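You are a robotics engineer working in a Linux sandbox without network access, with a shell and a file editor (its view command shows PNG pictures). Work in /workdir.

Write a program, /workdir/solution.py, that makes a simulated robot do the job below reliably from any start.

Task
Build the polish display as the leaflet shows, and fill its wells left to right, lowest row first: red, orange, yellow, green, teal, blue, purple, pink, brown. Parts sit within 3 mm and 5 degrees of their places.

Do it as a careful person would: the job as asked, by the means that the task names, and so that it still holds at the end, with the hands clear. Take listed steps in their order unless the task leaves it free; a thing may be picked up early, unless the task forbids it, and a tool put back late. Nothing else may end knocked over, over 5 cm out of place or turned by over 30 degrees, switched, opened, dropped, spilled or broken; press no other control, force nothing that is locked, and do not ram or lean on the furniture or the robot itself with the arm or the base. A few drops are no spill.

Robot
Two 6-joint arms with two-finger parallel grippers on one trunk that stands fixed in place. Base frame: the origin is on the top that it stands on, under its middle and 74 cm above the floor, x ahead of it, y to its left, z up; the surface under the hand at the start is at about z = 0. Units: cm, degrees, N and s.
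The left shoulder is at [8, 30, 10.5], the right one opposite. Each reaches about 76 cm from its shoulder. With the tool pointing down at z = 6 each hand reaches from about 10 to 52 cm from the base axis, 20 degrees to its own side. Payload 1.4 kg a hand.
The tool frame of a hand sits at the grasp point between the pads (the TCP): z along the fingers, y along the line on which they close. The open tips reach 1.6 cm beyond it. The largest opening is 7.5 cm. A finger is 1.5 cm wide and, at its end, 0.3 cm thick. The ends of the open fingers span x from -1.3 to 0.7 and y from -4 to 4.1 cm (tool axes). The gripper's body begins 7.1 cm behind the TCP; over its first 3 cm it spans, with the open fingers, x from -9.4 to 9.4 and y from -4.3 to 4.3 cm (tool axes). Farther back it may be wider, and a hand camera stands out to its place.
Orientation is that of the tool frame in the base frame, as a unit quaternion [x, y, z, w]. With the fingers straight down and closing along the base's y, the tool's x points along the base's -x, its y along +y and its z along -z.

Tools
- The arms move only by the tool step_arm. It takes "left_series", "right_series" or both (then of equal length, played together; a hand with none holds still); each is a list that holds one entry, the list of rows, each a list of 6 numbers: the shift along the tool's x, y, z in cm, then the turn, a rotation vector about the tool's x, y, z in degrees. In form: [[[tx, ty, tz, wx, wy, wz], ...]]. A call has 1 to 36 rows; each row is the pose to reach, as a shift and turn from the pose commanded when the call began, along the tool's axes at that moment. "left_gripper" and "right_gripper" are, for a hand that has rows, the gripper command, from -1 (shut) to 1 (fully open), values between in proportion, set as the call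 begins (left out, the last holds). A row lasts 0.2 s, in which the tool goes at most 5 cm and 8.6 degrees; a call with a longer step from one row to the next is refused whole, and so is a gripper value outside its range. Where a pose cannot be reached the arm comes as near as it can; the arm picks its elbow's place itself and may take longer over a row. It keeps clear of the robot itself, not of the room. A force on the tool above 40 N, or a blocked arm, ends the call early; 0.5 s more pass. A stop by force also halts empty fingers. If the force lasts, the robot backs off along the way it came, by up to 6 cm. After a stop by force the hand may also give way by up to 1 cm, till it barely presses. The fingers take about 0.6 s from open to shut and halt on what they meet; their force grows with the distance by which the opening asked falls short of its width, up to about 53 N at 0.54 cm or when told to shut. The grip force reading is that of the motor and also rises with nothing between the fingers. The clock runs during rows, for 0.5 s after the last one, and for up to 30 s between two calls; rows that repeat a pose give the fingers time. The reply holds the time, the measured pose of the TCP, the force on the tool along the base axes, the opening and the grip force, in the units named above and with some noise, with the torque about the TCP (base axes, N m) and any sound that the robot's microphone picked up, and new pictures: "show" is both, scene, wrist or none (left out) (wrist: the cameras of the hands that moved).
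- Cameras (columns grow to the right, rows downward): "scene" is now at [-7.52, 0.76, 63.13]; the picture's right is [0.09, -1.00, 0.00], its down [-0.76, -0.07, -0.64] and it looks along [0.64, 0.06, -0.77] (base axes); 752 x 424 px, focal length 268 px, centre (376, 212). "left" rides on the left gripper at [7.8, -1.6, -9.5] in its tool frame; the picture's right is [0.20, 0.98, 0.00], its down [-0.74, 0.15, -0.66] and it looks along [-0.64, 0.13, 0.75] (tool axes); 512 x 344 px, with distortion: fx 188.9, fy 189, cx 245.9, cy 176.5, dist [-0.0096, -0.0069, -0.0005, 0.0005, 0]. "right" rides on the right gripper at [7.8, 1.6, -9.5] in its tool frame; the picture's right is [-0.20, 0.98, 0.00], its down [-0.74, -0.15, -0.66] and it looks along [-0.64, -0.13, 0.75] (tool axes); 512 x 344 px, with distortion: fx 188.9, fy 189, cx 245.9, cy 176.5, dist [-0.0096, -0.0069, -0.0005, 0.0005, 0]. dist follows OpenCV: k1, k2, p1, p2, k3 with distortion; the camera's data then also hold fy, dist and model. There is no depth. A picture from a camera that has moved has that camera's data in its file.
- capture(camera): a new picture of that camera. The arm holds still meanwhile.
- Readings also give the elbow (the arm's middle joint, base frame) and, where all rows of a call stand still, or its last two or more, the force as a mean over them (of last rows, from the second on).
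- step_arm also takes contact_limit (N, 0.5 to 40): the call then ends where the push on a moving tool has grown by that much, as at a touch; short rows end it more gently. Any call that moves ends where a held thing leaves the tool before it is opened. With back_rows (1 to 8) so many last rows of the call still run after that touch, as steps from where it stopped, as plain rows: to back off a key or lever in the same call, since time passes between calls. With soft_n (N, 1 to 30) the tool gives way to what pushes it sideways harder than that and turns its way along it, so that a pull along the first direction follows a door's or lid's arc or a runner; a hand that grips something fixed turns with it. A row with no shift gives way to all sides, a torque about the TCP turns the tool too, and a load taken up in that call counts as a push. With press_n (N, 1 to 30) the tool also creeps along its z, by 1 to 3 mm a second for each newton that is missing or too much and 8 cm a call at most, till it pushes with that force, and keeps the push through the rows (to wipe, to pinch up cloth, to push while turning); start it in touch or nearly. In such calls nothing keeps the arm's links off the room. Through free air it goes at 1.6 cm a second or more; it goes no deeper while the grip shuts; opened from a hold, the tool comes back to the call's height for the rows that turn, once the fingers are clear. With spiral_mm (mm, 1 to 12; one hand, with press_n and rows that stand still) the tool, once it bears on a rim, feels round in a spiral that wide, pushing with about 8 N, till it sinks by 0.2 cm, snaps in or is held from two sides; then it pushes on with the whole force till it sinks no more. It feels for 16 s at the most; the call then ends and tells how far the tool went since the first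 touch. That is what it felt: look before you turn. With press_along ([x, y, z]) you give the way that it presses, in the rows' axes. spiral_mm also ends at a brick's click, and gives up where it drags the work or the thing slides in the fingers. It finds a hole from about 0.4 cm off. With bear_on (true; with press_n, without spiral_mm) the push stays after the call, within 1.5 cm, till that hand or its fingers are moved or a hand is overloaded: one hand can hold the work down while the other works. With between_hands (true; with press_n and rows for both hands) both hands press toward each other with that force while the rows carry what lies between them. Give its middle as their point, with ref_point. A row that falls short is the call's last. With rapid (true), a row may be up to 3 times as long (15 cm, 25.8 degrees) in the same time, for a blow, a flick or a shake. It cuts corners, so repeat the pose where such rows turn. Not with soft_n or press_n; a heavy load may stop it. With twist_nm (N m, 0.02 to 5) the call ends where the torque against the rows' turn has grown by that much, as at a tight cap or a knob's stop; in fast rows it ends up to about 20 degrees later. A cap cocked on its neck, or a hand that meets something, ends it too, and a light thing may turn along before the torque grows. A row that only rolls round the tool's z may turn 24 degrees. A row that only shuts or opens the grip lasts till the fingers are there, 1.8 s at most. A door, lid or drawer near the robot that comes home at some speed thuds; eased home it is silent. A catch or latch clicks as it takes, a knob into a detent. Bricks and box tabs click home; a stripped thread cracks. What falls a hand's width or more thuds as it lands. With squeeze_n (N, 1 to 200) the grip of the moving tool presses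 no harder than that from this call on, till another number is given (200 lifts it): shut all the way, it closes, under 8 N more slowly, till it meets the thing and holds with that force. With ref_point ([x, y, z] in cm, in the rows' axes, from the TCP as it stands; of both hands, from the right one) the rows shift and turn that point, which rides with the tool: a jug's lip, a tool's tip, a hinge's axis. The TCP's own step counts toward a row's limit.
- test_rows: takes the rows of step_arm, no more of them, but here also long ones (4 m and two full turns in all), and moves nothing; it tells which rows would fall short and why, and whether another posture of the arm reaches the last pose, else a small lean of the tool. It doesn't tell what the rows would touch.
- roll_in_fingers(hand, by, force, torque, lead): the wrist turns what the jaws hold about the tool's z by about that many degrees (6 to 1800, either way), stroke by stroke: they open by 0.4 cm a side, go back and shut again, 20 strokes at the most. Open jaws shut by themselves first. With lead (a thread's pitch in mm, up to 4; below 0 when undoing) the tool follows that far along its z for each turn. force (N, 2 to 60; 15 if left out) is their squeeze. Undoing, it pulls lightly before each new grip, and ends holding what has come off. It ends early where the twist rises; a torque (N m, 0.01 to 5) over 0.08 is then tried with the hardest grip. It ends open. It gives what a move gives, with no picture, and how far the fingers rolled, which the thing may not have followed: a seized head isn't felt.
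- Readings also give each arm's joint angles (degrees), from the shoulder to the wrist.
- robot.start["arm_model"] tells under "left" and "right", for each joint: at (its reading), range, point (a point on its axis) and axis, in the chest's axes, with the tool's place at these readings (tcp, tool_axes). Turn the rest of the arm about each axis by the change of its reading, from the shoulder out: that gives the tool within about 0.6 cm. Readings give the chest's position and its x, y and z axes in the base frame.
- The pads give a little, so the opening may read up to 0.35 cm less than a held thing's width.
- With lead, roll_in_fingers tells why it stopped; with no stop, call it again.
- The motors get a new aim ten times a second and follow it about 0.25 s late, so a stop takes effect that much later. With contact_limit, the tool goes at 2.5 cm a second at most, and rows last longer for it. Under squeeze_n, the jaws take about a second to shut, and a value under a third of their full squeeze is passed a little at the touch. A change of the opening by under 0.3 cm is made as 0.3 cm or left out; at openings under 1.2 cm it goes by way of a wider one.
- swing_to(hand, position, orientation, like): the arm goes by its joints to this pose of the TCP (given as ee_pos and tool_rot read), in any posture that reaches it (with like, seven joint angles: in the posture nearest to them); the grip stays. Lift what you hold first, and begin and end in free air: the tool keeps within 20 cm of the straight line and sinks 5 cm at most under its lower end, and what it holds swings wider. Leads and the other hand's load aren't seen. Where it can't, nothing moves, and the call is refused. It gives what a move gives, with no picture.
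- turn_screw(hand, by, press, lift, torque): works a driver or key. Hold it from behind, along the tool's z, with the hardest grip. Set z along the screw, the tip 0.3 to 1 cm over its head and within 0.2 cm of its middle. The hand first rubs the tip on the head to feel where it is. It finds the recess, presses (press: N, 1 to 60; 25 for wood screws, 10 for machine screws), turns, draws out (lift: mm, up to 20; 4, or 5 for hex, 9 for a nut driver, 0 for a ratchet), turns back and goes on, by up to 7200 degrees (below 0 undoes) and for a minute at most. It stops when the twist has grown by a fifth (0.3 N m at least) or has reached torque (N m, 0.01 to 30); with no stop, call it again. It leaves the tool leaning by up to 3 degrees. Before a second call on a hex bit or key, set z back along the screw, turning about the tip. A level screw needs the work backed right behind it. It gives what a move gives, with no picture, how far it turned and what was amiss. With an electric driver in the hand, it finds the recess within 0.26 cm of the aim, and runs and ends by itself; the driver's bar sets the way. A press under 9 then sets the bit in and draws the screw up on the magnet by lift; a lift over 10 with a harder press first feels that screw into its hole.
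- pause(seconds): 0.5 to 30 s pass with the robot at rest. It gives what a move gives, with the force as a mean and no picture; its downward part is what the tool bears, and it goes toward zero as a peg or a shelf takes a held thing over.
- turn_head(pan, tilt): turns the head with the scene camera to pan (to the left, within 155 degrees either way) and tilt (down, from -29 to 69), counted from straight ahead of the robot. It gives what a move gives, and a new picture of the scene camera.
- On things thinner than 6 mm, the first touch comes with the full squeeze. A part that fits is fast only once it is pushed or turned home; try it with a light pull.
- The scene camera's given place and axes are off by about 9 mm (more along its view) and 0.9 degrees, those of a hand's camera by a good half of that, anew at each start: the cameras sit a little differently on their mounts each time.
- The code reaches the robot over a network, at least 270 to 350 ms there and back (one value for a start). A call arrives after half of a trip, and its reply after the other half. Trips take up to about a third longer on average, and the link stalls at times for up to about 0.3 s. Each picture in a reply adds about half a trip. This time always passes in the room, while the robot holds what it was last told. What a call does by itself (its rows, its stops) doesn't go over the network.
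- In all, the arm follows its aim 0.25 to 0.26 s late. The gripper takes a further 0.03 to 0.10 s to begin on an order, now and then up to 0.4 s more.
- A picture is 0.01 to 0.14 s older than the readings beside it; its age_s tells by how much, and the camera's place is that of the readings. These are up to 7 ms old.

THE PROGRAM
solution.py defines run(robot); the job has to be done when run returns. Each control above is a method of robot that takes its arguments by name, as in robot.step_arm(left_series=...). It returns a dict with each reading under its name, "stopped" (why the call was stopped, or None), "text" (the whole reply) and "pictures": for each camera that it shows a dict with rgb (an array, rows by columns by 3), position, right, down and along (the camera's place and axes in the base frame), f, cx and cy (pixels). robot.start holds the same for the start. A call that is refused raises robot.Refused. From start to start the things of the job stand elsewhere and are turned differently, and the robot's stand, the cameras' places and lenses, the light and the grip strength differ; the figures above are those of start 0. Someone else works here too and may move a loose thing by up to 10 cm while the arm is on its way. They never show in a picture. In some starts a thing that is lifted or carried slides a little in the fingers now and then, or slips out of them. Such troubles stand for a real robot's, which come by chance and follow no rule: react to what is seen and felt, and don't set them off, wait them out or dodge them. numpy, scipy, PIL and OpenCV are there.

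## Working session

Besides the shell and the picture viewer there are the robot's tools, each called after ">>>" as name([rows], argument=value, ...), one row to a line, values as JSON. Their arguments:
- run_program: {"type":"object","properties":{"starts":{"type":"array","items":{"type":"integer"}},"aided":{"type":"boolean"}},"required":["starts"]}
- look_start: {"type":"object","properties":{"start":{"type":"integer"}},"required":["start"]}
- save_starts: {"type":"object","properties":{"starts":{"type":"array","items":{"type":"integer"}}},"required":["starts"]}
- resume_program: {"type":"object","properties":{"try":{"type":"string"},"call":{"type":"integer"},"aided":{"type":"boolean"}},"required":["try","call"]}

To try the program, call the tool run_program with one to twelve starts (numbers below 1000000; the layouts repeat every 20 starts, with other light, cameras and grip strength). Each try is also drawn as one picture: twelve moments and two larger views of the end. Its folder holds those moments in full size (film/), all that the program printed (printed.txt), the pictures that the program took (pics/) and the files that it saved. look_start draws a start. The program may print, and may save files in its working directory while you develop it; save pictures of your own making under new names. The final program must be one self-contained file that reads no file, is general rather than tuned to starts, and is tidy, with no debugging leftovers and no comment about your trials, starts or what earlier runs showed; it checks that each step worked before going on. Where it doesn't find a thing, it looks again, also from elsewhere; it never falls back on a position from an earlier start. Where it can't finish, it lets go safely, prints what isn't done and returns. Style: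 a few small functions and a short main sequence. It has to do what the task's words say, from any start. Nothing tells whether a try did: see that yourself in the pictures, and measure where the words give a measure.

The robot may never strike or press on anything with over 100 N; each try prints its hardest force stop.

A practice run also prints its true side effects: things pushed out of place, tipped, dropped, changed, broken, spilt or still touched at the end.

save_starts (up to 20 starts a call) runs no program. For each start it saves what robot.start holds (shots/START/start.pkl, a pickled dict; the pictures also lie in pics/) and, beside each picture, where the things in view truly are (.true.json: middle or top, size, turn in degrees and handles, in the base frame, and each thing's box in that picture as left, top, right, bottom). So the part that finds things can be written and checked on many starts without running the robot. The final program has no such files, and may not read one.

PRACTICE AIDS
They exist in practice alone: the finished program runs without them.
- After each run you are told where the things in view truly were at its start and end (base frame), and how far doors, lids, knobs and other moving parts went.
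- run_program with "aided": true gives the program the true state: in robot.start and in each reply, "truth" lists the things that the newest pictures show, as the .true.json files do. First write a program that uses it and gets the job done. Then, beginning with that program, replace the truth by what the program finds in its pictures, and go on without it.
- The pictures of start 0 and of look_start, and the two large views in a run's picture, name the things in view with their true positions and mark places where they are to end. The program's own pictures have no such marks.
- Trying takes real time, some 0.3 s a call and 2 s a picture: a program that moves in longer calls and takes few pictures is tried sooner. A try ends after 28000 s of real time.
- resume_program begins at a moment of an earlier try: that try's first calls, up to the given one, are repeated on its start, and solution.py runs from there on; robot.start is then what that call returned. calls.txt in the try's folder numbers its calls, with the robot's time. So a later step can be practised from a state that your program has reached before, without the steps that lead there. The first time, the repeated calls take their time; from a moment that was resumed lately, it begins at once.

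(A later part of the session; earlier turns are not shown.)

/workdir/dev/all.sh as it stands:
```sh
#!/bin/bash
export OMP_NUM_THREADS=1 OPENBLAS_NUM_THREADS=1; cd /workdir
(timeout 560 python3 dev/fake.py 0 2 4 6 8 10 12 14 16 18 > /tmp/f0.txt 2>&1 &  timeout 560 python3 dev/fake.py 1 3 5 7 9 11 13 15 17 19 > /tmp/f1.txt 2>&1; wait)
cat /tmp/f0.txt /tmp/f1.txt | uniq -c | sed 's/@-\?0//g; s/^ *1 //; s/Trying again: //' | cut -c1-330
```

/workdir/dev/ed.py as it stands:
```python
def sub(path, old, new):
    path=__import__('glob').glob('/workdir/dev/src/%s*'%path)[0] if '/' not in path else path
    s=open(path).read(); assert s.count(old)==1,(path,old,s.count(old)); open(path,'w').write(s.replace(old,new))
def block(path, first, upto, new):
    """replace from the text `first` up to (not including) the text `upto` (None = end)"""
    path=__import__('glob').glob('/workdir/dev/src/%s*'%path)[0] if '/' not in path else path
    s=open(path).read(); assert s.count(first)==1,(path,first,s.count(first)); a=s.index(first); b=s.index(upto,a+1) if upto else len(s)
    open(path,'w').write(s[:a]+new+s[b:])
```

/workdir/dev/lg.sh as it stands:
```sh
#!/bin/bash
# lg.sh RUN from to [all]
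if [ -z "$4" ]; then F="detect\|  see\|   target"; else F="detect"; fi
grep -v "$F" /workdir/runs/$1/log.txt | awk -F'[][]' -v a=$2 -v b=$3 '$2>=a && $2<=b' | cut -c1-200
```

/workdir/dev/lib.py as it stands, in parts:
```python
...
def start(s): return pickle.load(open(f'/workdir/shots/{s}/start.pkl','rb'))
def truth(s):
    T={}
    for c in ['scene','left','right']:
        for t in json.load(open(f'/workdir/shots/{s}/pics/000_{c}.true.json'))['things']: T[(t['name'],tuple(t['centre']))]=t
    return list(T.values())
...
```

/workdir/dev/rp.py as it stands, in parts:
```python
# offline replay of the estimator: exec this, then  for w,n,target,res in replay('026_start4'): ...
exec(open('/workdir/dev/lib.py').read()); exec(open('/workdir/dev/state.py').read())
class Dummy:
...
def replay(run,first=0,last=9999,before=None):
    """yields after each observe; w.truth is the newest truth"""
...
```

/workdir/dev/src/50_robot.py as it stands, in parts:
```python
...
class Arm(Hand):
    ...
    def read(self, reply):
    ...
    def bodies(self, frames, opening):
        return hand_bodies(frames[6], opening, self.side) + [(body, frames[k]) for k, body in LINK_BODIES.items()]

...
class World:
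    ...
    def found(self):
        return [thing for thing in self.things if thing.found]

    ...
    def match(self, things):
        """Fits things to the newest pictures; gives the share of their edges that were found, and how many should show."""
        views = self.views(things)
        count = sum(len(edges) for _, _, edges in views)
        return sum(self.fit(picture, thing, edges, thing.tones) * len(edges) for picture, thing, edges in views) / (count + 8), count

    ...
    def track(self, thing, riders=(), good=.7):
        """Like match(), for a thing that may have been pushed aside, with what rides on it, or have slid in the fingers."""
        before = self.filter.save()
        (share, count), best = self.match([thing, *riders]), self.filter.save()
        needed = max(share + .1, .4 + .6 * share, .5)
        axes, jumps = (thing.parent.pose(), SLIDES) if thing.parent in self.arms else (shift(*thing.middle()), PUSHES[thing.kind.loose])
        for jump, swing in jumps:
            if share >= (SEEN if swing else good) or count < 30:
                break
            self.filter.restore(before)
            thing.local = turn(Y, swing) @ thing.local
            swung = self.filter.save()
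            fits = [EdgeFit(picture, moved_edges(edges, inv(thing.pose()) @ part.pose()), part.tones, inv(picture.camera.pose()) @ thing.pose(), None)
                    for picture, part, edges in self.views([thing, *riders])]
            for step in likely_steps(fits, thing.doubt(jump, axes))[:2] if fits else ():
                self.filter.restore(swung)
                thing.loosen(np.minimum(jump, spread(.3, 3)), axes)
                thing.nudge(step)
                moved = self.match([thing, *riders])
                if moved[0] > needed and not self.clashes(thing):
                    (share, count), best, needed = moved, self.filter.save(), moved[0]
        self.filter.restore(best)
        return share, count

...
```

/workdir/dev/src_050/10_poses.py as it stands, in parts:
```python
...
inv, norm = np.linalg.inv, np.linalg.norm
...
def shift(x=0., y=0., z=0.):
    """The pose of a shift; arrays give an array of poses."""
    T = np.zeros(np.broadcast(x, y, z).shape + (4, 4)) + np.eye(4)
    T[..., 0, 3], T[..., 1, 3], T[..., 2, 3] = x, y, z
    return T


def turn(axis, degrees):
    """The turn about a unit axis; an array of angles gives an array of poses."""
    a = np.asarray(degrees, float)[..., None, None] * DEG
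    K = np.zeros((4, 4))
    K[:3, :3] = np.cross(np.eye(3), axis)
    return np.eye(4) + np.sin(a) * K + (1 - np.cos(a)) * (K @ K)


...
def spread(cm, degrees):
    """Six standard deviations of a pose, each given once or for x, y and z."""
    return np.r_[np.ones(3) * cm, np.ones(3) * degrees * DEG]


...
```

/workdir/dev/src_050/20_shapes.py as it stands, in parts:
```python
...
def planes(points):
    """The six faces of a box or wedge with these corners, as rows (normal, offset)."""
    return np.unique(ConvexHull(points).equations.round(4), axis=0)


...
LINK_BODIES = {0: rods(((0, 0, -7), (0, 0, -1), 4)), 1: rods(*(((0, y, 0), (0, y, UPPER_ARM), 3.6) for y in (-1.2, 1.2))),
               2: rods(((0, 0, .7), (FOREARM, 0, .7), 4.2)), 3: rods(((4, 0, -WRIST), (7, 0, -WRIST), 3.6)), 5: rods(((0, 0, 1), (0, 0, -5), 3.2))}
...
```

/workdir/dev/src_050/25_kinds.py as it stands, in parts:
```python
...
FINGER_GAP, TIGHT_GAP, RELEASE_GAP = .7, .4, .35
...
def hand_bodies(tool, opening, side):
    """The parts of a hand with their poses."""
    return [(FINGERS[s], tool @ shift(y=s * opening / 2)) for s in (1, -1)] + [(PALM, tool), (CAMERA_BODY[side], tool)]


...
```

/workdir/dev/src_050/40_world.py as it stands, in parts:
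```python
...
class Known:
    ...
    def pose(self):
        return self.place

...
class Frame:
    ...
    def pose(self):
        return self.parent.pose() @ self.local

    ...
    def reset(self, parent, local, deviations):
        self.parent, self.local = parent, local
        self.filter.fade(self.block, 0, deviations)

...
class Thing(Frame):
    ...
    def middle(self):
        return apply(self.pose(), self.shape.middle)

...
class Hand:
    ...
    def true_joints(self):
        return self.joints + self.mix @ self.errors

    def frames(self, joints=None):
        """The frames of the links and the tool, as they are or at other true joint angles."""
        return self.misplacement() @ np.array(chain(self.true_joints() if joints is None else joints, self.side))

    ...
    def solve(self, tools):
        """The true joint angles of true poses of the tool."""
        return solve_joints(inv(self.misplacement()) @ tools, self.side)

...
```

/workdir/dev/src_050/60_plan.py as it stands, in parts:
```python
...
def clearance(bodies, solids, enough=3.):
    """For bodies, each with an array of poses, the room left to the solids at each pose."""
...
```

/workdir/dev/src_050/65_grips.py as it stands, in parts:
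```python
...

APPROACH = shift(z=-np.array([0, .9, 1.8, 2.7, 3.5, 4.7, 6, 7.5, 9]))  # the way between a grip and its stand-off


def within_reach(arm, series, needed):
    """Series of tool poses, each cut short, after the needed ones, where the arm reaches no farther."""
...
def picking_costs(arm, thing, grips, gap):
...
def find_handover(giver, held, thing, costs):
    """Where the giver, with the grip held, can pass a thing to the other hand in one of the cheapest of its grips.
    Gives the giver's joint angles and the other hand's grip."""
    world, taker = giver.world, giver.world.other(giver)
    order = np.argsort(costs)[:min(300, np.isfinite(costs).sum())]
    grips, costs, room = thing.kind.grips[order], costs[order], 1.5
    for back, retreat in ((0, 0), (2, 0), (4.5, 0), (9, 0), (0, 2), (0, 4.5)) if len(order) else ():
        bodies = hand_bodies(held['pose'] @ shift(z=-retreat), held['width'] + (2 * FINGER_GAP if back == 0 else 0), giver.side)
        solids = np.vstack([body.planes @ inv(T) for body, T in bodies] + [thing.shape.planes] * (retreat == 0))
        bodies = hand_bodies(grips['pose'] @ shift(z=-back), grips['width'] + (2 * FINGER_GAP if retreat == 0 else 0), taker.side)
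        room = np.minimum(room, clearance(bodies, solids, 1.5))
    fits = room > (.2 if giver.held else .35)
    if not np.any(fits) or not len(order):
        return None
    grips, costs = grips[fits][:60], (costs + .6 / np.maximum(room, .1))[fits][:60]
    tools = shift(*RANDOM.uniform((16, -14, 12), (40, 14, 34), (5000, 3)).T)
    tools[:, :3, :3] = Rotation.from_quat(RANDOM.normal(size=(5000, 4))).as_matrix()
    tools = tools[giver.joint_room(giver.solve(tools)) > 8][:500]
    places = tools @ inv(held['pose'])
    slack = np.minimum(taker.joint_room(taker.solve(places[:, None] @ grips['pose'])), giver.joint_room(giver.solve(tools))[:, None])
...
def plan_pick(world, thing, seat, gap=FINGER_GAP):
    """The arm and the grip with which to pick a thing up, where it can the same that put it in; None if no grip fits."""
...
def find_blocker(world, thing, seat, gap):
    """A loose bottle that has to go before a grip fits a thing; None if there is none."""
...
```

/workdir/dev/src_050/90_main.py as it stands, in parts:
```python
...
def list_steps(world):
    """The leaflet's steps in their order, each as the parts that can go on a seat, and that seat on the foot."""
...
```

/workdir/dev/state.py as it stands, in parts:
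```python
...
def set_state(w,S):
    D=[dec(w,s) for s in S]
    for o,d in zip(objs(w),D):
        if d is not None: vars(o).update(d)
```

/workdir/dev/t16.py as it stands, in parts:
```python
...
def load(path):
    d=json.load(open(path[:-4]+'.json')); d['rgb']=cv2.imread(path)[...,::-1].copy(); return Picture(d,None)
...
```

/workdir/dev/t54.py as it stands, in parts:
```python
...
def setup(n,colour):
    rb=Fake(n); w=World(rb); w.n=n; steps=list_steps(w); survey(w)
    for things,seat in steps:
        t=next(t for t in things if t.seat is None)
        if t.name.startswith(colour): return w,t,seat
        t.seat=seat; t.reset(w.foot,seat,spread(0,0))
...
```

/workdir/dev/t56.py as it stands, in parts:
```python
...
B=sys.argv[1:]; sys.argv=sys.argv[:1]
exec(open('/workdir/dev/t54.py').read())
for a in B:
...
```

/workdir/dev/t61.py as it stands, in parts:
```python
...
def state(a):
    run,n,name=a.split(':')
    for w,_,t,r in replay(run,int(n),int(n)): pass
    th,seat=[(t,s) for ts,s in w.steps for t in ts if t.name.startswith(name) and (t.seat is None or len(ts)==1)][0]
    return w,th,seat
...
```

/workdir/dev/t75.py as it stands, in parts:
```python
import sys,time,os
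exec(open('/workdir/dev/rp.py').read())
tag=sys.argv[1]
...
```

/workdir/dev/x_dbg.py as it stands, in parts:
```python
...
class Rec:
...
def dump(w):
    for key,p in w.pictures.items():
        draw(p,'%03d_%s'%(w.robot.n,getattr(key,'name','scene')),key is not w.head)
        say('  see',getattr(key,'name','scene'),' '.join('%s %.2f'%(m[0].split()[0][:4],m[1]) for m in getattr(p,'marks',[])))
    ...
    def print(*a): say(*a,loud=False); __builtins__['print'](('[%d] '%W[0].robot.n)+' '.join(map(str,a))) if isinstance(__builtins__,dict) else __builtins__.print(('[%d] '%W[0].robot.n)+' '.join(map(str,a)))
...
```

```bash
cd /workdir; grep -B6 -A3 "STOP.*\(above\|40\|limit\|force on the tool rose\|exceed\)" runs/051_start103/log.txt | grep -v "  see" | cut -c1-220 | head -30; grep STOP runs/051_start103/log.txt | cut -c1-120; dev/lg.sh 051_start102 118 165; dev/lg.sh 051_start66 440 480
```

```text
[266]    target green bottle [ 0.76 87.  ] T[30.1, -6.2, 15.7] y-155 t45 d[ 0.23 -0.19  0.05] t44
[268]    target green bottle [  0.78 102.  ] T[30.1, -6.2, 15.7] y-155 t44 d[ 0.23 -0.18  0.04] t44
[269]   -> close_in w 2.49 err [-0.02 -0.    0.04 -0.12 -0.1  -0.29] T[30.1, -6.2, 15.8] y-155 t45 d[ 0.25 -0.17 -0.01] t44 11s
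[271] STOP stopped in row 9 (right hand): the force on the tool passed its limit at 48 N (the reading
[271] insert left green bottle
[271] STOP stopped in row 9 (right hand): the force on the tool passed its limit at 48 N (the reading
[128]   -> misfit [0.12 0.18 2.17] [ 0.07  0.17  0.03 -0.21 -2.16 -0.09] T[38.5, 5.8, 8.4] y92 t2 d[ 0.07 -0.19 -0.09] t1 0s
[131]   -> misfit [ 0.05 -0.02  0.25] [-0.    0.03 -0.04 -0.13 -0.15 -0.15] T[38.5, 5.8, 8.3] y92 t0 d[ 0.03 -0.32 -0.06] t0 0s
[131]   -> confirm OK 1s
[131]   -> plan_pick left 4.2/15@(0.0,6.2,2.1) 0s
[131] close_in left shelf 4.2/15@(0.0,6.2,2.1)
[140]   -> close_in w 4.16 err [-0.05 -0.06 -0.07  0.13 -0.04 -0.06] T[39.4, 21.3, 1.6] y179 t0 d[ 0.11 -0.29 -0.11] t0 7s
[141] put_down left
[148] STOP stopped in row 5 (left hand): the force on the tool changed by as much as was asked; the c
[150] Trying again: that grip cannot bring the shelf to its seat.
[150]   -> plan_pick left 4.2/30@(0.0,-0.7,1.9) 0s
[150] close_in left shelf 4.2/30@(0.0,-0.7,1.9)
[157]   -> close_in w 4.14 err [ 0.01 -0.02 -0.03 -0.14  0.28  0.03] T[19.6, 4.6, 0.8] y128 t0 d[-0.06 -0.14  0.12] t0 5s
[158] insert left shelf
[440] hand_over left [ -52.  -14.   48. -138.  -18.   35.]
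[442] close_in right brown bottle 2.6/45@(-0.0,0.8,3.2)
[449]   -> close_in w 2.52 err [ 0.04 -0.03  0.02 -0.34 -0.06  0.47] T[25.6, -7.5, 24.0] y15 t88 d[-0.35  0.22  0.2 ] t89 14s
[451] insert right brown bottle
[463]   -> misfit [ 1.83 -0.37  2.05] [ 1.81  0.06 -0.42  1.98  1.1  89.76] T[36.4, 4.9, 14.8] y91 t0 d[ 1.41  0.35 -0.46] t2 0s
[465]   !! insert the brown bottle did not go in
[465] Trying again: the brown bottle did not go in.
[465] insert right brown bottle
[476]   -> misfit [ 0.06 -0.19  1.11] [ 0.   -0.01 -0.21  0.51  1.09 89.77] T[36.5, 4.9, 14.9] y91 t3 d[-0.54  0.29 -0.35] t1 0s
[479]   -> misfit [ 0.03 -0.02  0.04] [ 0.    0.01 -0.03 -0.04 -0.01  0.01] T[36.3, 4.9, 14.8] y91 t0 d[-0.4   0.29 -0.06] t0 0s
[479]   -> confirm OK 1s
[479]   -> plan_pick left 1.6/15@(-0.0,0.1,2.3) 0s
[479] close_in left header 1.6/15@(-0.0,0.1,2.3)
```

```bash
cd /workdir; dev/lg.sh 051_start66 451 476 all | grep -v "^.*see" | cut -c1-150;  dev/lg.sh 051_start66 463 463 all | cut -c1-250; cat dev/calls.py; python3 dev/calls.py 051_start103 269 273
```

```text
[451] insert right brown bottle
[456]    target brown bottle [  0.56 100.  ] T[36.3, 5.0, 18.9] y92 t9 d[-0.44  0.26 -0.07] t10
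[458]    target brown bottle [ 0.42 92.  ] T[36.4, 4.9, 17.2] y91 t9 d[-0.41  0.26  0.02] t10
[460]    target brown bottle [ 0.47 93.  ] T[36.4, 4.8, 17.3] y91 t9 d[-0.44  0.29 -0.07] t10
[463]    target brown bottle [ 0.66 47.  ] T[36.4, 4.9, 14.8] y91 t0 d[ 1.41  0.35 -0.46] t2
[463]   -> misfit [ 1.83 -0.37  2.05] [ 1.81  0.06 -0.42  1.98  1.1  89.76] T[36.4, 4.9, 14.8] y91 t0 d[ 1.41  0.35 -0.46] t2 0s
[465]   !! insert the brown bottle did not go in
[465] Trying again: the brown bottle did not go in.
[465] insert right brown bottle
[469]    target brown bottle [  0.72 100.  ] T[34.4, 4.9, 18.9] y91 t11 d[-0.49  0.37 -0.03] t13
[471]    target brown bottle [  0.59 108.  ] T[36.3, 5.0, 17.6] y91 t8 d[-0.45  0.31 -0.1 ] t9
[473]    target brown bottle [  0.61 105.  ] T[36.3, 5.0, 17.5] y91 t8 d[-0.48  0.31 -0.03] t9
[476]    target brown bottle [ 0.45 56.  ] T[36.5, 4.9, 14.9] y91 t3 d[-0.54  0.29 -0.35] t1
[476]   -> misfit [ 0.06 -0.19  1.11] [ 0.   -0.01 -0.21  0.51  1.09 89.77] T[36.5, 4.9, 14.9] y91 t3 d[-0.54  0.29 -0.35] t1 0s
[463]   see left shel 0.91 shel 0.84 side 0.96 shel 0.81 rail 0.65 side 0.86 foot 0.63 brow -0.00 brow 0.25
[463]   see right shel 0.68 shel 0.76 side 0.88 side 0.96 brow 0.45 brow 0.64 brow 0.65 brow 0.78 brow 0.71
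[463]    target brown bottle [ 0.66 47.  ] T[36.4, 4.9, 14.8] y91 t0 d[ 1.41  0.35 -0.46] t2
[463]   -> misfit [ 1.83 -0.37  2.05] [ 1.81  0.06 -0.42  1.98  1.1  89.76] T[36.4, 4.9, 14.8] y91 t0 d[ 1.41  0.35 -0.46] t2 0s
import pickle,sys,numpy as np
np.set_printoptions(precision=2,suppress=True,linewidth=200)
f=open('/workdir/runs/%s/rec.pkl'%sys.argv[1],'rb'); a,b=int(sys.argv[2]),int(sys.argv[3]); n=-1
while n<b:
    name,k,r=pickle.load(f); n+=1
    if n>=a and r:
        out=[]
        for s in ('left','right'):
            if s+'_series' in k:
                rows=np.array(k[s+'_series'][0]); out.append('%s %drows last %s pos %s F %s w %.2f j %s'%(s,len(rows),rows[-1],np.array(r[s+'_ee_pos']),np.array(r[s+'_wrist_force']),r[s+'_width'],np.array(r.get(s+'_joint angles',[])).round(0)))
        print(n,name,{a:b for a,b in k.items() if 'series' not in a},' | '.join(out),'STOP '+r['stopped'] if r['stopped'] else '')
        if len(sys.argv)>4: print('    ',r['text'][:int(sys.argv[4])].replace('\n',' / '))
269 step_arm {'left_gripper': -1.0} left 2rows last [ 0. -0.  0. -0.  0. -0.] pos [30.02 -5.13 16.46] F [-1.7  2.8 -0.2] w 2.49 j [ 69.  -3.   0. 123.  -0. 118. -36.] 
270 step_arm {'right_gripper': -0.2533333333333334} right 2rows last [-0.  0.  0.  0.  0.  0.] pos [29.71 -7.56 16.92] F [ 4.  -0.3  0.9] w 1.98 j [ 14.  -3.   0. 124.  36.  32.  70.] 
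271 step_arm {} right 9rows last [-0.1  -0.32 -9.    0.56  0.3   0.02] pos [ 28.   -13.45  22.22] F [-0.2  0.   2.2] w 1.97 j [  1.  -0.   0. 111.  76.  26.  42.] STOP stopped in row 9 (right hand): the force on the tool passed its limit at 48 N (the readings are from after the stop) (hand on the other arm); the commanded pose is now the measured one
272 step_arm {} left 11rows last [  8.32  -1.83  -0.74   3.96   3.49 -13.17] pos [30.35 -6.02 13.64] F [ 0.9 -2.1 -0.4] w 2.49 j [ 61.  -5.   0. 135. -21.  97. -25.] 
273 step_arm {} right 30rows last [  -0.3     7.42  -33.14   30.96 -108.63  -57.28] pos [ 35.97 -40.6   40.68] F [ 1.2 -1.2  4.3] w 1.97 j [-18. -27.   0.  90.  39.  93.   0.] 
```

```bash
cd /workdir; cat > dev/t77.py <<'E'
import sys
exec(open('/workdir/dev/rp.py').read())
run,n0=sys.argv[1],int(sys.argv[2])
for w,n,t,r in replay(run,n0-20,n0): pass
g,tk=(w.right,w.left) if sys.argv[3]=='right' else (w.left,w.right)
names=['f+','f-','palm','cam']+['L%d'%k for k in LINK_BODIES]
for back in (0,3,4.5,6,7.5,9):
    q=g.solve(g.pose()@shift(z=-back)); B=g.bodies(g.frames(q[None]),g.opening); O=tk.bodies(tk.frames(),tk.opening)
    res=[(clearance([b],o[0].planes@inv(o[1]))[0],names[i],names[j]) for i,b in enumerate(B) for j,o in enumerate(O)]
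    print(back,[(round(c,1),a,b) for c,a,b in sorted(res)[:3]])
E
python3 dev/t77.py 051_start103 270 right; grep -h "STOP" runs/0[45]*/log.txt | grep "passed its limit" | wc -l; python3 - <<'E'
import pickle,glob,re
for d in sorted(glob.glob('/workdir/runs/039*')+glob.glob('/workdir/runs/04[0-38]*')+glob.glob('/workdir/runs/05*')):
    ns=[int(re.match(r'\[(\d+)\]',l)[1]) for l in open(d+'/log.txt') if 'STOP' in l and 'changed by as much' not in l]
    if ns:
        f=open(d+'/rec.pkl','rb')
        for n in range(max(ns)+1):
            r=pickle.load(f)
            if n in ns: print(d[-11:],n,re.sub(r'stopped in row|the force on the tool|\(the readings are from after the stop\)|; the commanded.*','',r[2]['stopped'])[:110])
E
```

```text
0 [(np.float64(0.0), 'f-', 'f-'), (np.float64(0.0), 'f+', 'f+'), (np.float64(2.1), 'f-', 'f+')]
3 [(np.float64(2.3), 'f+', 'f+'), (np.float64(2.3), 'f+', 'f-'), (np.float64(2.4), 'f-', 'f+')]
4.5 [(np.float64(3.0), 'L0', 'L0'), (np.float64(3.0), 'L0', 'L1'), (np.float64(3.0), 'L0', 'L2')]
6 [(np.float64(3.0), 'L0', 'L0'), (np.float64(3.0), 'L0', 'L1'), (np.float64(3.0), 'L0', 'L2')]
7.5 [(np.float64(3.0), 'L0', 'L0'), (np.float64(3.0), 'L0', 'L1'), (np.float64(3.0), 'L0', 'L2')]
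9 [(np.float64(3.0), 'L0', 'L0'), (np.float64(3.0), 'L0', 'L1'), (np.float64(3.0), 'L0', 'L2')]
1
039_start14 151  1 (left hand): the held thing left the tool
041_start30 442  14 (left hand): the held thing left the tool
041_start31 118  4 (left hand): the held thing left the tool
042_start30 207  1 (left hand): the held thing left the tool
043_start37 581  8 (right hand): the held thing left the tool
51_start103 271  9 (right hand):  passed its limit at 48 N  (hand on the other arm)
```

```bash
cd /workdir; sed -i 's/o\[0\].planes@inv(o\[1\]))\[0\]/o[0].planes@inv(o[1]),12)[0]/; s/round(c,1)/round(float(c),1)/; s/\[:3\]\])/[:5]])/' dev/t77.py; cat >> dev/t77.py <<'E'
for a in w.arms: print(a.name,a.true_joints().round(0),a.frames()[:,:3,3].round(1).tolist(),a.pose()[:3,:3].T.round(2).tolist())
print(w.L[n0+1][2]['text'][:900])
E
python3 dev/t77.py 051_start103 270 right; ls runs/051_start103 | grep "d26[4-9]\|d27[0-9]"
```

```text
0 [(0.0, 'f-', 'f-'), (0.0, 'f+', 'f+'), (2.1, 'f-', 'f+'), (2.1, 'f+', 'f-'), (3.0, 'cam', 'f+')]
3 [(2.3, 'f+', 'f+'), (2.3, 'f+', 'f-'), (2.4, 'f-', 'f+'), (2.4, 'f-', 'f-'), (5.5, 'cam', 'f+')]
4.5 [(3.6, 'f+', 'f+'), (3.6, 'f+', 'f-'), (3.7, 'f-', 'f+'), (3.7, 'f-', 'f-'), (6.7, 'cam', 'f+')]
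6 [(4.8, 'f+', 'f+'), (4.8, 'f+', 'f-'), (4.9, 'f-', 'f+'), (4.9, 'f-', 'f-'), (7.8, 'f+', 'palm')]
7.5 [(6.1, 'f+', 'f+'), (6.1, 'f+', 'f-'), (6.1, 'f-', 'f+'), (6.1, 'f-', 'f-'), (8.2, 'f+', 'palm')]
9 [(7.3, 'f+', 'f+'), (7.3, 'f+', 'f-'), (7.3, 'f-', 'f+'), (7.3, 'f-', 'f-'), (8.7, 'f+', 'palm')]
left [-69.  -3.  19. -76.  26. -32.] [[6.1, 30.4, 10.7], [6.8, 28.5, 10.7], [6.4, 29.8, 37.0], [15.0, 7.1, 29.9], [17.3, 1.2, 26.2], [17.3, 1.2, 26.2], [29.6, -5.0, 15.9]] [[0.22, 0.75, -0.62], [0.7, 0.33, 0.64], [0.68, -0.57, -0.45]]
right [ 13.  -2.  20. -40.  59. -69.] [[5.8, -30.1, 10.5], [7.8, -29.7, 10.5], [6.4, -29.8, 36.8], [30.0, -24.5, 29.4], [32.8, -23.9, 22.6], [32.8, -23.9, 22.6], [29.7, -7.8, 17.2]] [[-0.74, 0.33, 0.59], [0.68, 0.35, 0.65], [0.01, 0.88, -0.48]]
clock: 791.0
left_ee_pos: [28.67, -11.09, 21.32]
left_tool_rot: [0.571, 0.537, -0.07, 0.617]
left_wrist_force: [-0.1, -1.2, 0.7]
left_torque: [-0.11, 0.01, -0.09]
left_width: 2.49
left_finger_force: 56.9
left_joint angles: [69.8, -2.3, 0.0, 121.5, -15.4, 106.2, -36.3]
left_elbow: [6.29, 29.11, 36.91]
right_ee_pos: [28.0, -13.45, 22.22]
right_tool_rot: [0.333, 0.776, 0.475, -0.247]
right_wrist_force: [-0.2, 0.0, 2.2]
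right_torque: [0.07, 0.11, -0.03]
right_width: 1.97
right_finger_force: 0.1
right_joint angles: [0.7, -0.1, 0.0, 111.4, 76.2, 25.5, 42.4]
right_elbow: [7.99, -30.01, 36.9]
right joints allow a turn about the tool's z of: [70.0, -170.0]
chest position: [-0.01, -0.01, 10.52]
chest axes: [[1.0, 0.0, 0.0], [0.0, 1.0, 0.0], [0.0, 0.0, 1.0]]
head pan, tilt: [-15.0, 54.9]
stops so far: 1, the hardest at 48 N
stopped in row 9 (right hand): the force on the tool passed its limit at 48
d264_left.jpg
d264_right.jpg
d266_left.jpg
d266_right.jpg
d268_left.jpg
d268_right.jpg
d278_left.jpg
d278_right.jpg
```

```bash
cd /workdir; python3 - <<'E'
exec(open('/workdir/dev/ed.py').read())
block('65',"    for back, retreat in ((0, 0), (2, 0)","    fits = room >",'''    for back, gap, retreat, release in HANDOVER if len(order) else ():
        bodies = hand_bodies(held['pose'] @ shift(z=-retreat), held['width'] + 2 * release, giver.side)
        solids = np.vstack([body.planes @ inv(T) for body, T in bodies] + [thing.shape.planes] * (gap > 0))
        room = np.minimum(room, clearance(hand_bodies(grips['pose'] @ shift(z=-back), grips['width'] + 2 * gap, taker.side), solids, 1.5))
''')
sub('65',"and its stand-off\n","""and its stand-off
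# The stages of a handover: how far back the taking hand is and the gap beside its pads, and the same for the giving hand.
HANDOVER = [(back, FINGER_GAP, 0, 0) for back in (9, 4.5, 2, 0)] + [(0, 0, 0, 0)] + [(0, 0, back, FINGER_GAP) for back in (0, 2, 4.5)]
""")
sub('50',"        needed = max(share + .1, .4 + .6 * share, .5)\n","        needed, shown = max(share + .1, .4 + .6 * share, .5), .8 * count\n")
sub('50',"                if moved[0] > needed and not","                if moved[0] * min(1, moved[1] / shown) > needed and not")
E
dev/all.sh
```

```text
0 28s 397 calls 188 pics sid:L0.8/45 sid:L0.8/45 she:R4.2/15 she:R4.2/30@1 she:L4.2/15 rai:L1.6/0 red:Rc1.4/30 ora:R2.6/30@-1 yel:R2.6/30@-1 gre:R2.6/30@-1 tea:L2.6/30 blu:R2.6/15 pur:R2.6/60>Lc1.4/45 pin:L2.6/45@1 bro:L2.6/45 hea:L1.6/15>R1.6/75@-6
2 29s 406 calls 200 pics sid:L0.8/45 sid:L0.8/45 she:R4.2/15 she:R4.2/30@1 she:L4.2/15@6>R1.6/90>L4.2/30@2 rai:L1.6/15 red:R2.6/105>L2.6/30 ora:R2.6/30 yel:R2.6/30 gre:R2.6/30 tea:L2.6/30 blu:R2.6/45 pur:Rc1.4/45 pin:Lc1.4/60@1 bro:R2.6/30 hea:L1.6/30>R1.6/60@-6
missing brown bottle
4 27s 397 calls 188 pics sid:L0.8/45 sid:L0.8/45 she:R4.2/15 she:R4.2/15 she:L4.2/30@1 rai:L1.6/15 red:R2.6/30 ora:R2.6/30 yel:R2.6/15 gre:R2.6/45 tea:L2.6/30 blu:R2.6/15 pur:R6.4/90@-1>L2.6/75@1 pin:Lc1.4/60@1 bro:L2.6/45@1 hea:L1.6/15>R1.6/75@-6
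missing brown bottle
6 33s 396 calls 188 pics sid:L0.8/45 sid:L0.8/45 she:R4.2/15 she:R4.2/15 she:L4.2/15 rai:L1.6/15 red:R2.6/30 ora:R2.6/15 yel:R2.6/60>Lc1.4/45 gre:R2.6/30@1 tea:L2.6/30 blu:R2.6/15 pur:Lc1.4/60@1 pin:R2.6/30 bro:L2.6/45@1 hea:L1.6/15>R1.6/75@-6
8 37s 419 calls 200 pics sid:L0.8/45 sid:L0.8/45 she:R4.2/15 she:R4.2/30@1 she:L4.2/15 rai:L1.6/0 red:R2.6/105>Lc1.4/0 ora:R2.6/105>Lc1.4/0 yel:R2.6/15 gre:Rc1.4/45 tea:R2.6/30@1 blu:R2.6/30 pur:R2.6/105>L2.6/45 pin:L2.6/45 bro:L2.6/45@-1 hea:L1.6/15>R1.6/75@-6
10 37s 393 calls 194 pics sid:L0.8/45 sid:L0.8/45 she:L4.2/15 she:L4.2/15 she:L4.2/15 rai:L1.6/0 red:L2.6/30 ora:L2.6/30@1 yel:R2.6/75>Lc1.4/30 gre:R6.4/90@1>L2.6/75 tea:L2.6/30 blu:L2.6/45 pur:Lc1.4/60 pin:L2.6/30@1 bro:L2.6/45@-1 hea:L1.6/30>R1.6/90@-6
12 32s 396 calls 188 pics sid:L0.8/45 sid:L0.8/45 she:R4.2/15 she:R4.2/15 she:L4.2/15 rai:L1.6/0 red:R2.6/30 ora:Rc1.4/60 yel:R2.6/120>L2.6/15 gre:R2.6/30@1 tea:R2.6/15 blu:R2.6/30@1 pur:R2.6/60 pin:L2.6/45@1 bro:L2.6/120>R2.6/45@-1 hea:L1.6/45@1
14 27s 394 calls 188 pics sid:L0.8/45 sid:L0.8/45 she:R4.2/15 she:R4.2/30@1 she:L4.2/15 rai:L1.6/0 red:R2.6/30 ora:R2.6/30@-1 yel:R2.6/30 gre:Rc1.4/45 tea:L2.6/45 blu:R2.6/45 pur:R6.4/90@1>L2.6/60 pin:R2.6/60 bro:L2.6/45 hea:L1.6/15>R1.6/75@-6
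16 32s 409 calls 194 pics sid:L0.8/45 sid:L0.8/45 she:R4.2/15 she:R4.2/15 she:L4.2/15 rai:L1.6/15 red:R2.6/30 ora:Rc1.4/60 yel:R2.6/15 gre:R6.4/90@-1>L2.6/90@1>Rc1.4/45 tea:R2.6/30@1 blu:R2.6/15 pur:R2.6/45 pin:L2.6/45@1 bro:L2.6/45 hea:L1.6/30>R1.6/60@-6
      7 no grip fits the red bottle.
18 164s 143 calls 66 pics sid:L0.8/45 sid:L0.8/45 she:R4.2/15 she:R4.2/30@1 she:L4.2/15 rai:L1.6/0 FAIL no grip fits the red bottle
1 27s 400 calls 194 pics sid:L0.8/45 sid:L0.8/45 she:R4.2/30@1 she:L4.2/15 she:L4.2/15 rai:L1.6/0 red:R2.6/105>Lc1.4/30 ora:R2.6/30 yel:R2.6/15 gre:R2.6/105>L2.6/30 tea:L2.6/30 blu:R2.6/45 pur:Lc1.4/60@1 pin:L2.6/45@1 bro:L2.6/45@1 hea:L1.6/30>R1.6/75@-6
3 32s 408 calls 200 pics sid:L0.8/45 sid:L0.8/45 she:R4.2/30@1 she:L4.2/15 she:L4.2/30@1 rai:L1.6/0 red:L2.6/30@1 ora:R2.6/30 yel:R2.6/30 gre:R2.6/15>L2.6/180>Rc1.4/75 tea:L2.6/45 blu:R2.6/45 pur:R2.6/105>L2.6/45 pin:L2.6/45@1 bro:L2.6/45 hea:L1.6/30>R1.6/60@-6
5 29s 388 calls 188 pics sid:L0.8/45 sid:L0.8/45 she:R4.2/15 she:R4.2/15 she:L4.2/30@-1 rai:L1.6/15 red:R2.6/30 ora:R2.6/15 yel:R2.6/105>Lc1.4/30 gre:R2.6/75>Lc1.4/30 tea:L2.6/30 blu:R2.6/30 pur:Rc1.4/45 pin:R2.6/30 bro:Lc1.4/60@1 hea:L1.6/45@1
7 28s 386 calls 188 pics sid:L0.8/45 sid:L0.8/45 she:R4.2/30@1 she:R4.2/30@-1 she:L4.2/15 rai:L1.6/0 red:L2.6/45 ora:R2.6/30 yel:R2.6/105>Lc1.4/0 gre:Rc1.4/45 tea:L2.6/30@1 blu:R2.6/45 pur:Lc1.4/60@1 pin:L2.6/45@1 bro:L2.6/45@-1 hea:L1.6/30>R1.6/60@-6
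9 24s 392 calls 188 pics sid:L0.8/45 sid:L0.8/45 she:R4.2/30@1 she:L4.2/15 she:L4.2/15 rai:L1.6/0 red:R6.4/90@-1>L2.6/15 ora:R2.6/30 yel:R2.6/30 gre:Rc1.4/45 tea:L2.6/30 blu:L2.6/45@1 pur:Lc1.4/60@1 pin:L2.6/45@1 bro:L2.6/45@1 hea:L1.6/30>R1.6/75@-6
      4 that grip no longer fits the red bottle.
11 32s 396 calls 192 pics sid:L0.8/45 sid:L0.8/45 she:R4.2/30@1 she:L4.2/15 she:L4.2/15 rai:L1.6/0 red:Rc1.4/45 ora:R2.6/30 yel:R2.6/30 gre:R2.6/120>L2.6/30@1 tea:R2.6/45@1 blu:R2.6/45@-1 pur:L2.6/45@1 pin:L2.6/45 bro:L2.6/45 hea:L1.6/30>R1.6/75@-6
the blue bottle has to make way for the yellow bottle.
the pink bottle has to make way for the purple bottle.
the brown bottle has to make way for the purple bottle.
13 148s 451 calls 206 pics sid:L0.8/45 sid:L0.8/45 she:R4.2/30@1 she:R4.2/30@1 she:L4.2/30@1 rai:L1.6/0 red:L2.6/45@1 ora:R2.6/30 yel:R2.6/15>R6.4/90@1>L2.6/60 gre:R2.6/105>L2.6/30@1 tea:L2.6/30 blu:R2.6/30 pur:L2.6/45@1>L2.6/45@-1>Lc1.4/60 pin:L2.6/30@1 bro:L2.6/30 hea:L1.6/15>R1.6/75@-6
15 28s 380 calls 182 pics sid:L0.8/45 sid:L0.8/45 she:R4.2/15 she:R4.2/15 she:L4.2/15 rai:L1.6/15 red:R2.6/30 ora:R2.6/30 yel:R2.6/15 gre:R2.6/30 tea:R2.6/75 blu:R2.6/30 pur:R2.6/45 pin:L2.6/45@1 bro:L2.6/45 hea:L1.6/15>R1.6/75@-6
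17 27s 386 calls 188 pics sid:L0.8/45 sid:L0.8/45 she:R4.2/30@1 she:L4.2/15 she:L4.2/15 rai:L1.6/15 red:L2.6/45@1 ora:R2.6/30 yel:R2.6/75>L2.6/15 gre:Rc1.4/45 tea:L2.6/30@1 blu:R2.6/45@-1 pur:Lc1.4/60@-1 pin:L2.6/45@1 bro:L2.6/45 hea:L1.6/30>R1.6/75@-6
19 25s 390 calls 188 pics sid:L0.8/45 sid:L0.8/45 she:R4.2/30@-1 she:R4.2/30@1 she:L4.2/30@1 rai:L1.6/0 red:R2.6/30 ora:R2.6/30 yel:R2.6/30 gre:Rc1.4/45 tea:R2.6/75 blu:R2.6/30 pur:R2.6/90>Lc1.4/30 pin:L2.6/45@1 bro:L2.6/45@1 hea:L1.6/15>R1.6/75@-6
```

```bash
cd /workdir; cat dev/why.py; cat dev/t54.py | head -30; python3 - <<'E'
exec(open('/workdir/dev/lib.py').read())
for s in range(20):
    T=truth(s); f=[t for t in T if 'foot' in t['name']][0]
    print(s,'foot',f['centre'][:2],' '.join('%s(%.0f,%.0f)'%(t['name'].split()[1][:3],*t['centre'][:2]) for t in T if 'gel' in t['name'] and t['tilt']>45))
E
```

```text
import sys
ARGS=sys.argv[1:]; __name__='x'
exec(open('/workdir/dev/fake.py').read())
BN=['f+','f-','palm','cam','base','upper','fore','j5','wrist','load']
def explain(arm,q,opening,load=None,without=(),floor=.8):
    w=arm.world; fr=arm.frames(q[None]); B=arm.bodies(fr,opening)+([(load[0],fr[6]@load[1])] if load else []); o=w.other(arm)
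    S={'table':w.solids(floor=floor)[:1],'furn':np.array(w.furniture),'other':o.solids(),'self0':LINK_BODIES[0].planes@inv(fr[0][0]),'self1':LINK_BODIES[1].planes@inv(fr[1][0])}
    S.update({t.name+str(i):t.solids() for i,t in enumerate(w.found()) if t is not arm.held and t not in without}); out=[]
    for bn,b in zip(BN,B):
        for sn,s in S.items():
            if bn=='base' or sn.startswith('self') and bn in('upper','fore'): continue
            out.append((round(float(clearance([b],s)[0]),2),bn,sn))
    return q.round(0),sorted(out)[:3]
_fr=find_route
def find_route(arm,goal,opening,margin):
    r=_fr(arm,goal,opening,margin)
    if r is None and margin<2: print(' from',explain(arm,arm.true_joints(),opening,load_of(arm)),'\n to',explain(arm,goal,opening,load_of(arm)),'\n other',arm.world.other(arm).true_joints().round(0))
    return r
def go(n,upto=99,tries=2):
    global LOG
    rb=Fake(n); w=World(rb); w.n=n; steps=list_steps(w); survey(w)
    for k,(things,seat) in enumerate(steps):
        LOG=[]
        while not any(t.seat is seat for t in things):
            if k==upto or sum(t.misses for t in things)>=tries: print('stuck at',k,things[0].name,LOG); return w,things,seat
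            t=min([t for t in things if t.seat is None],key=lambda t:(t.parent not in w.arms,t.middle()[1]))
            try: advance(w,t,seat)
            except Trouble as e: t.misses+=1; print(e)
    return w,None,None
if ARGS:
  for n in ARGS: print('==',n); go(int(n),tries=1)
import sys
A=sys.argv[1:]; sys.argv=sys.argv[:1]
exec(open('/workdir/dev/why.py').read())
def setup(n,colour):
    rb=Fake(n); w=World(rb); w.n=n; steps=list_steps(w); survey(w)
    for things,seat in steps:
        t=next(t for t in things if t.seat is None)
        if t.name.startswith(colour): return w,t,seat
        t.seat=seat; t.reset(w.foot,seat,spread(0,0))
for a in A:
    n,colour=a.split(':'); w,t,seat=setup(int(n),colour); m=t.middle(); out=[]; t0=time.time()
    for yaw in range(0,360,20):
        t.reset(w.ground,shift(*m)@turn(Z,yaw+3)@turn(Y,90)@shift(z=-3.2),spread(0,0))
        if clearance([(t.shape,t.pose()[None])],w.solids([t],floor=-9))[0]<.2: out.append('#'); continue
        p=plan_pick(w,t,seat); out.append('%s%.1f'%(p[0].name[0],p[1]['width']) if p else '---')
    print(a,m.round(0),' '.join(out),'%.0fs'%(time.time()-t0),flush=True)
0 foot [34.3, 9.0] pur(53,-38)
1 foot [37.9, 15.2] red(55,-26) gre(48,-32)
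2 foot [38.4, 5.7] red(55,-40)
3 foot [38.8, 16.1] pur(34,-28)
4 foot [37.6, 4.8] pur(56,-33)
5 foot [35.3, 1.4] yel(55,-30) gre(48,-43)
6 foot [31.2, 10.0] yel(48,-18)
7 foot [35.5, 14.3] yel(55,-29)
8 foot [32.5, 12.2] red(50,-17) ora(36,-36) pur(51,-31)
9 foot [37.5, 15.7] red(55,-11)
10 foot [37.9, 22.7] yel(50,-23) gre(55,-11)
11 foot [36.6, 14.2] gre(56,-14)
12 foot [31.1, 8.1] ora(28,-38) yel(50,-18) pur(47,-38) bro(15,-23)
13 foot [37.4, 13.4] yel(56,-20) gre(49,-33)
14 foot [36.0, 12.4] pur(57,-13) pin(24,-31)
15 foot [34.6, 4.0] tea(19,-18)
16 foot [34.9, 8.1] ora(38,-39) gre(56,-32)
17 foot [38.2, 16.0] yel(43,-33)
18 foot [36.8, 10.7] red(56,-14) ora(28,-38) yel(56,-28) gre(40,-38) pur(46,-37)
19 foot [38.0, 12.4] tea(18,-18) pur(36,-33)
```

```bash
cd /workdir; export OMP_NUM_THREADS=1 OPENBLAS_NUM_THREADS=1; (timeout 560 python3 dev/t54.py 18:red 11:gre 14:pur 9:red 5:gre > /tmp/a.txt & timeout 560 python3 dev/t54.py 10:gre 13:yel 2:red 0:pur 16:gre 12:bro > /tmp/b.txt; wait); cat /tmp/a.txt /tmp/b.txt
```

```text
18:red [ 56. -14.   1.] # # # # # # # # # # # # # # # # # # 0s
11:gre [ 56. -14.   1.] r2.6 r2.6 r2.6 r2.6 r2.6 r6.4 r6.4 l1.4 r2.6 r2.6 r2.6 --- r6.4 r2.6 r6.4 r6.4 l2.6 r2.6 26s
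14:pur [ 57. -13.   1.] r2.6 r2.6 r2.6 r2.6 r2.6 # # r6.4 r6.4 r1.4 r1.4 r2.6 # # # # # r6.4 11s
9:red [ 55. -11.   1.] r2.6 r2.6 r2.6 r2.6 r2.6 r6.4 --- l1.4 l1.4 r2.6 r2.6 --- # r2.6 # --- l2.6 r2.6 25s
5:gre [ 48. -43.   1.] r2.6 r2.6 r2.6 r2.6 r2.6 r2.6 r2.6 r2.6 r2.6 r2.6 r2.6 r2.6 r2.6 r2.6 r2.6 r2.6 r2.6 r2.6 26s
10:gre [ 55. -11.   1.] r2.6 r2.6 r2.6 r2.6 r2.6 r6.4 l1.4 l1.4 r2.6 r2.6 r2.6 r6.4 r2.6 r2.6 r6.4 l2.6 l2.6 r2.6 21s
13:yel [ 56. -20.   1.] r2.6 r2.6 r2.6 r2.6 r2.6 --- r6.4 r2.6 r2.6 --- r2.6 r2.6 r2.6 r2.6 --- r6.4 r2.6 r2.6 40s
2:red [ 55. -40.   1.] r2.6 r2.6 r2.6 r6.4 r6.4 r2.6 r2.6 r2.6 r2.6 r2.6 r2.6 r2.6 r2.6 r6.4 r6.4 r2.6 r2.6 r2.6 29s
0:pur [ 53. -38.   1.] r2.6 r2.6 r2.6 r6.4 r2.6 r2.6 r2.6 r2.6 r2.6 r2.6 r2.6 r2.6 r2.6 r6.4 r2.6 r2.6 r2.6 r2.6 17s
16:gre [ 56. -32.   1.] r2.6 r2.6 r2.6 r2.6 r6.4 r2.6 r2.6 r2.6 r2.6 r2.6 r2.6 r2.6 r2.6 r6.4 r2.6 r2.6 r2.6 r2.6 29s
12:bro [ 15. -23.   1.] r2.6 r2.6 r2.6 r1.4 r2.6 r2.6 r2.6 r2.6 r2.6 r2.6 r2.6 l2.6 l2.6 l2.6 l2.6 r2.6 r2.6 r2.6 23s
```

```bash
cd /workdir; cat > dev/t78.py <<'E'
import sys
A=sys.argv[1:]; sys.argv=sys.argv[:1]
exec(open('/workdir/dev/t54.py').read().split('for a in A')[0].replace('A=sys.argv[1:]; sys.argv=sys.argv[:1]',''))
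for a in A:
    n,colour,*yaws=a.split(':'); w,t,seat=setup(int(n),colour); m=t.middle()
    for yaw in map(int,yaws):
        t.reset(w.ground,shift(*m)@turn(Z,yaw+3)@turn(Y,90)@shift(z=-3.2),spread(0,0)); out=[]
        for gap in (.7,.4):
            G=t.kind.grips; P=np.array([picking_costs(arm,t,G,gap) for arm in w.arms]); p=plan_pick(w,t,seat,gap)
            out.append('gap %.1f picks %s widths %s plan %s'%(gap,np.isfinite(P).sum(1),set(G['width'][np.isfinite(P).any(0)].tolist()),p and p[1]['width']))
        b=None if p else find_blocker(w,t,seat,.4)
        print(a,yaw,out,b and b.name,flush=True)
E
export OMP_NUM_THREADS=1 OPENBLAS_NUM_THREADS=1; (python3 dev/t78.py 11:gre:220 9:red:120:220:300 & python3 dev/t78.py 13:yel:100:180:280 18:red:0:90:180:270; wait); grep -h "detect leaflet FOUND" runs/039_start18/log.txt runs/039_start13/log.txt; grep -h -o "leaflet[^;]*" runs/039_start18/printed.txt | head -2
```

```text
11:gre:220 220 ['gap 0.7 picks [0 0] widths set() plan None', 'gap 0.4 picks [0 4] widths {1.4, 6.4} plan 6.4'] None
13:yel:100:180:280 100 ['gap 0.7 picks [0 0] widths set() plan None', 'gap 0.4 picks [0 4] widths {1.4, 6.4} plan 6.4'] None
9:red:120:220:300 120 ['gap 0.7 picks [0 0] widths set() plan None', 'gap 0.4 picks [0 2] widths {1.4} plan 1.4'] None
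13:yel:100:180:280 180 ['gap 0.7 picks [0 0] widths set() plan None', 'gap 0.4 picks [0 1] widths {1.4} plan 1.4'] None
9:red:120:220:300 220 ['gap 0.7 picks [0 0] widths set() plan None', 'gap 0.4 picks [1 1] widths {1.4, 6.4} plan 6.4'] None
13:yel:100:180:280 280 ['gap 0.7 picks [0 0] widths set() plan None', 'gap 0.4 picks [0 4] widths {1.4, 6.4} plan 6.4'] None
9:red:120:220:300 300 ['gap 0.7 picks [0 0] widths set() plan None', 'gap 0.4 picks [0 2] widths {1.4} plan 1.4'] None
18:red:0:90:180:270 0 ['gap 0.7 picks [0 1] widths {2.6} plan 2.6', 'gap 0.4 picks [0 7] widths {2.6} plan 2.6'] None
18:red:0:90:180:270 90 ['gap 0.7 picks [0 0] widths set() plan None', 'gap 0.4 picks [0 0] widths set() plan None'] None
18:red:0:90:180:270 180 ['gap 0.7 picks [0 0] widths set() plan None', 'gap 0.4 picks [0 4] widths {1.4, 2.6} plan 2.6'] None
18:red:0:90:180:270 270 ['gap 0.7 picks [0 0] widths set() plan None', 'gap 0.4 picks [0 4] widths {1.4, 2.6} plan 2.6'] None
[5]   detect leaflet FOUND -  1.0s
[5]   detect leaflet FOUND -  0.9s
```

```bash
cd /workdir; cat > dev/t79.py <<'E'
exec(open('/workdir/dev/lib.py').read()); exec(open('/workdir/dev/state.py').read())
class Dummy:
    def __init__(s,start): s.start=start
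out={}
for d in sorted(glob.glob('runs/*/events.pkl'))[::-1]:
    s=int(d.split('start')[1].split('/')[0]); 
    if s%20 in out or d[5:8] in ('042','043','044','045','046','047','049') or d[5:8]<'026': continue
    try:
        EV=pickle.load(open(d,'rb')); e=next(e for e in EV if e[0]=='snap')
        w=World(Dummy(start(0))); list_steps(w); set_state(w,e[2])
        if len(w.found())<len(w.things): continue
        out[s%20]=[t.pose() for t in w.things]
    except Exception as ex: print(d,repr(ex)[:50])
pickle.dump(out,open('dev/layouts.pkl','wb'))
for s in sorted(out):
    P=out[s]; F=P[1]; rel=lambda T:(T[:2,3]-F[:2,3]).round(0).astype(int).tolist(); yaw=lambda T:int(np.degrees(np.arctan2(-T[0,1],T[1,1])))
    print(s,F[:2,3].round(0),yaw(F),'leaf',P[0][:2,3].round(0),rel(P[0]),yaw(P[0]),'pan',rel(P[2]),'sh',*sorted((rel(p) for p in P[4:7]),key=lambda v:v[1]),'rail',rel(P[7]),'head',rel(P[-1]))
E
python3 dev/t79.py
```

```text
0 [34.  9.] 0 leaf [61.  8.] [27, -1] -6 pan [-3, 39] sh [5, -27] [3, -19] [-5, 18] rail [-5, 24] head [-4, 28]
1 [38. 16.] 5 leaf [62. 10.] [25, -6] 1 pan [-1, 39] sh [-1, -28] [-1, -18] [-1, 18] rail [-1, 23] head [-1, 28]
2 [38.  5.] 1 leaf [61.  7.] [23, 1] -4 pan [-1, 38] sh [-1, -28] [-1, -21] [1, 16] rail [-1, 23] head [6, 42]
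3 [39. 16.] -5 leaf [61. 13.] [22, -3] -2 pan [-4, 32] sh [-3, -24] [-4, -17] [-4, 17] rail [-4, 23] head [-4, 28]
4 [38.  5.] -2 leaf [61. -1.] [23, -5] -1 pan [-5, 40] sh [0, -27] [0, -20] [-5, 18] rail [-4, 24] head [-4, 28]
5 [35.  1.] 2 leaf [60.  5.] [25, 3] -3 pan [1, 44] sh [1, -24] [1, -17] [-6, 24] rail [1, 29] head [4, 34]
6 [31. 10.] 1 leaf [54. 11.] [24, 0] -3 pan [-4, 39] sh [0, -27] [-2, -19] [-2, 18] rail [8, 25] head [-3, 28]
7 [35. 15.] 0 leaf [62. 16.] [26, 1] -3 pan [0, -9] sh [-5, 0] [0, 0] [5, 0] rail [-8, 0] head [-13, -12]
8 [32. 12.] 0 leaf [56. 11.] [23, -1] -5 pan [-3, 37] sh [0, -29] [2, -21] [-1, 17] rail [-2, 22] head [-2, 27]
9 [38. 15.] 0 leaf [61. 16.] [23, 1] -5 pan [0, -9] sh [-5, 0] [0, 0] [5, 0] rail [-8, 0] head [-18, -5]
10 [38. 23.] 9 leaf [61. 27.] [23, 5] -2 pan [-1, 35] sh [-1, -25] [-1, -18] [-1, 20] rail [-8, 25] head [-1, 30]
11 [37. 13.] 0 leaf [60. 13.] [23, 0] -4 pan [2, 40] sh [-1, -25] [0, -18] [-7, 19] rail [2, 25] head [2, 30]
12 [31.  9.] 2 leaf [56. 16.] [25, 7] 0 pan [-1, 41] sh [1, -25] [1, -18] [-4, 20] rail [-3, 26] head [-3, 30]
13 [38. 13.] -7 leaf [62. 11.] [24, -2] -2 pan [-4, 41] sh [0, -26] [0, -18] [-2, 21] rail [-3, 26] head [-3, 31]
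14 [37. 10.] 1 leaf [62. 13.] [25, 3] -3 pan [0, 41] sh [0, -24] [0, -17] [0, 20] rail [0, 26] head [0, 30]
15 [35.  4.] 0 leaf [61.  7.] [27, 3] -5 pan [1, 40] sh [2, -25] [2, -18] [-2, 20] rail [-2, 24] head [-1, 30]
16 [35.  7.] 0 leaf [61.  7.] [27, -1] -1 pan [3, 42] sh [2, -25] [-5, -18] [0, 21] rail [1, 27] head [1, 31]
17 [38. 16.] 3 leaf [62. 12.] [23, -4] -1 pan [-1, 39] sh [-1, -28] [-1, -21] [-2, 18] rail [3, 24] head [-2, 28]
18 [37. 11.] 0 leaf [60. 10.] [24, -1] 2 pan [-2, 37] sh [1, -28] [1, -21] [-1, 16] rail [-1, 22] head [5, 27]
19 [38. 13.] -9 leaf [60. 15.] [22, 2] -2 pan [-2, 35] sh [-6, -25] [-1, -17] [-3, 20] rail [-3, 26] head [-4, 31]
```

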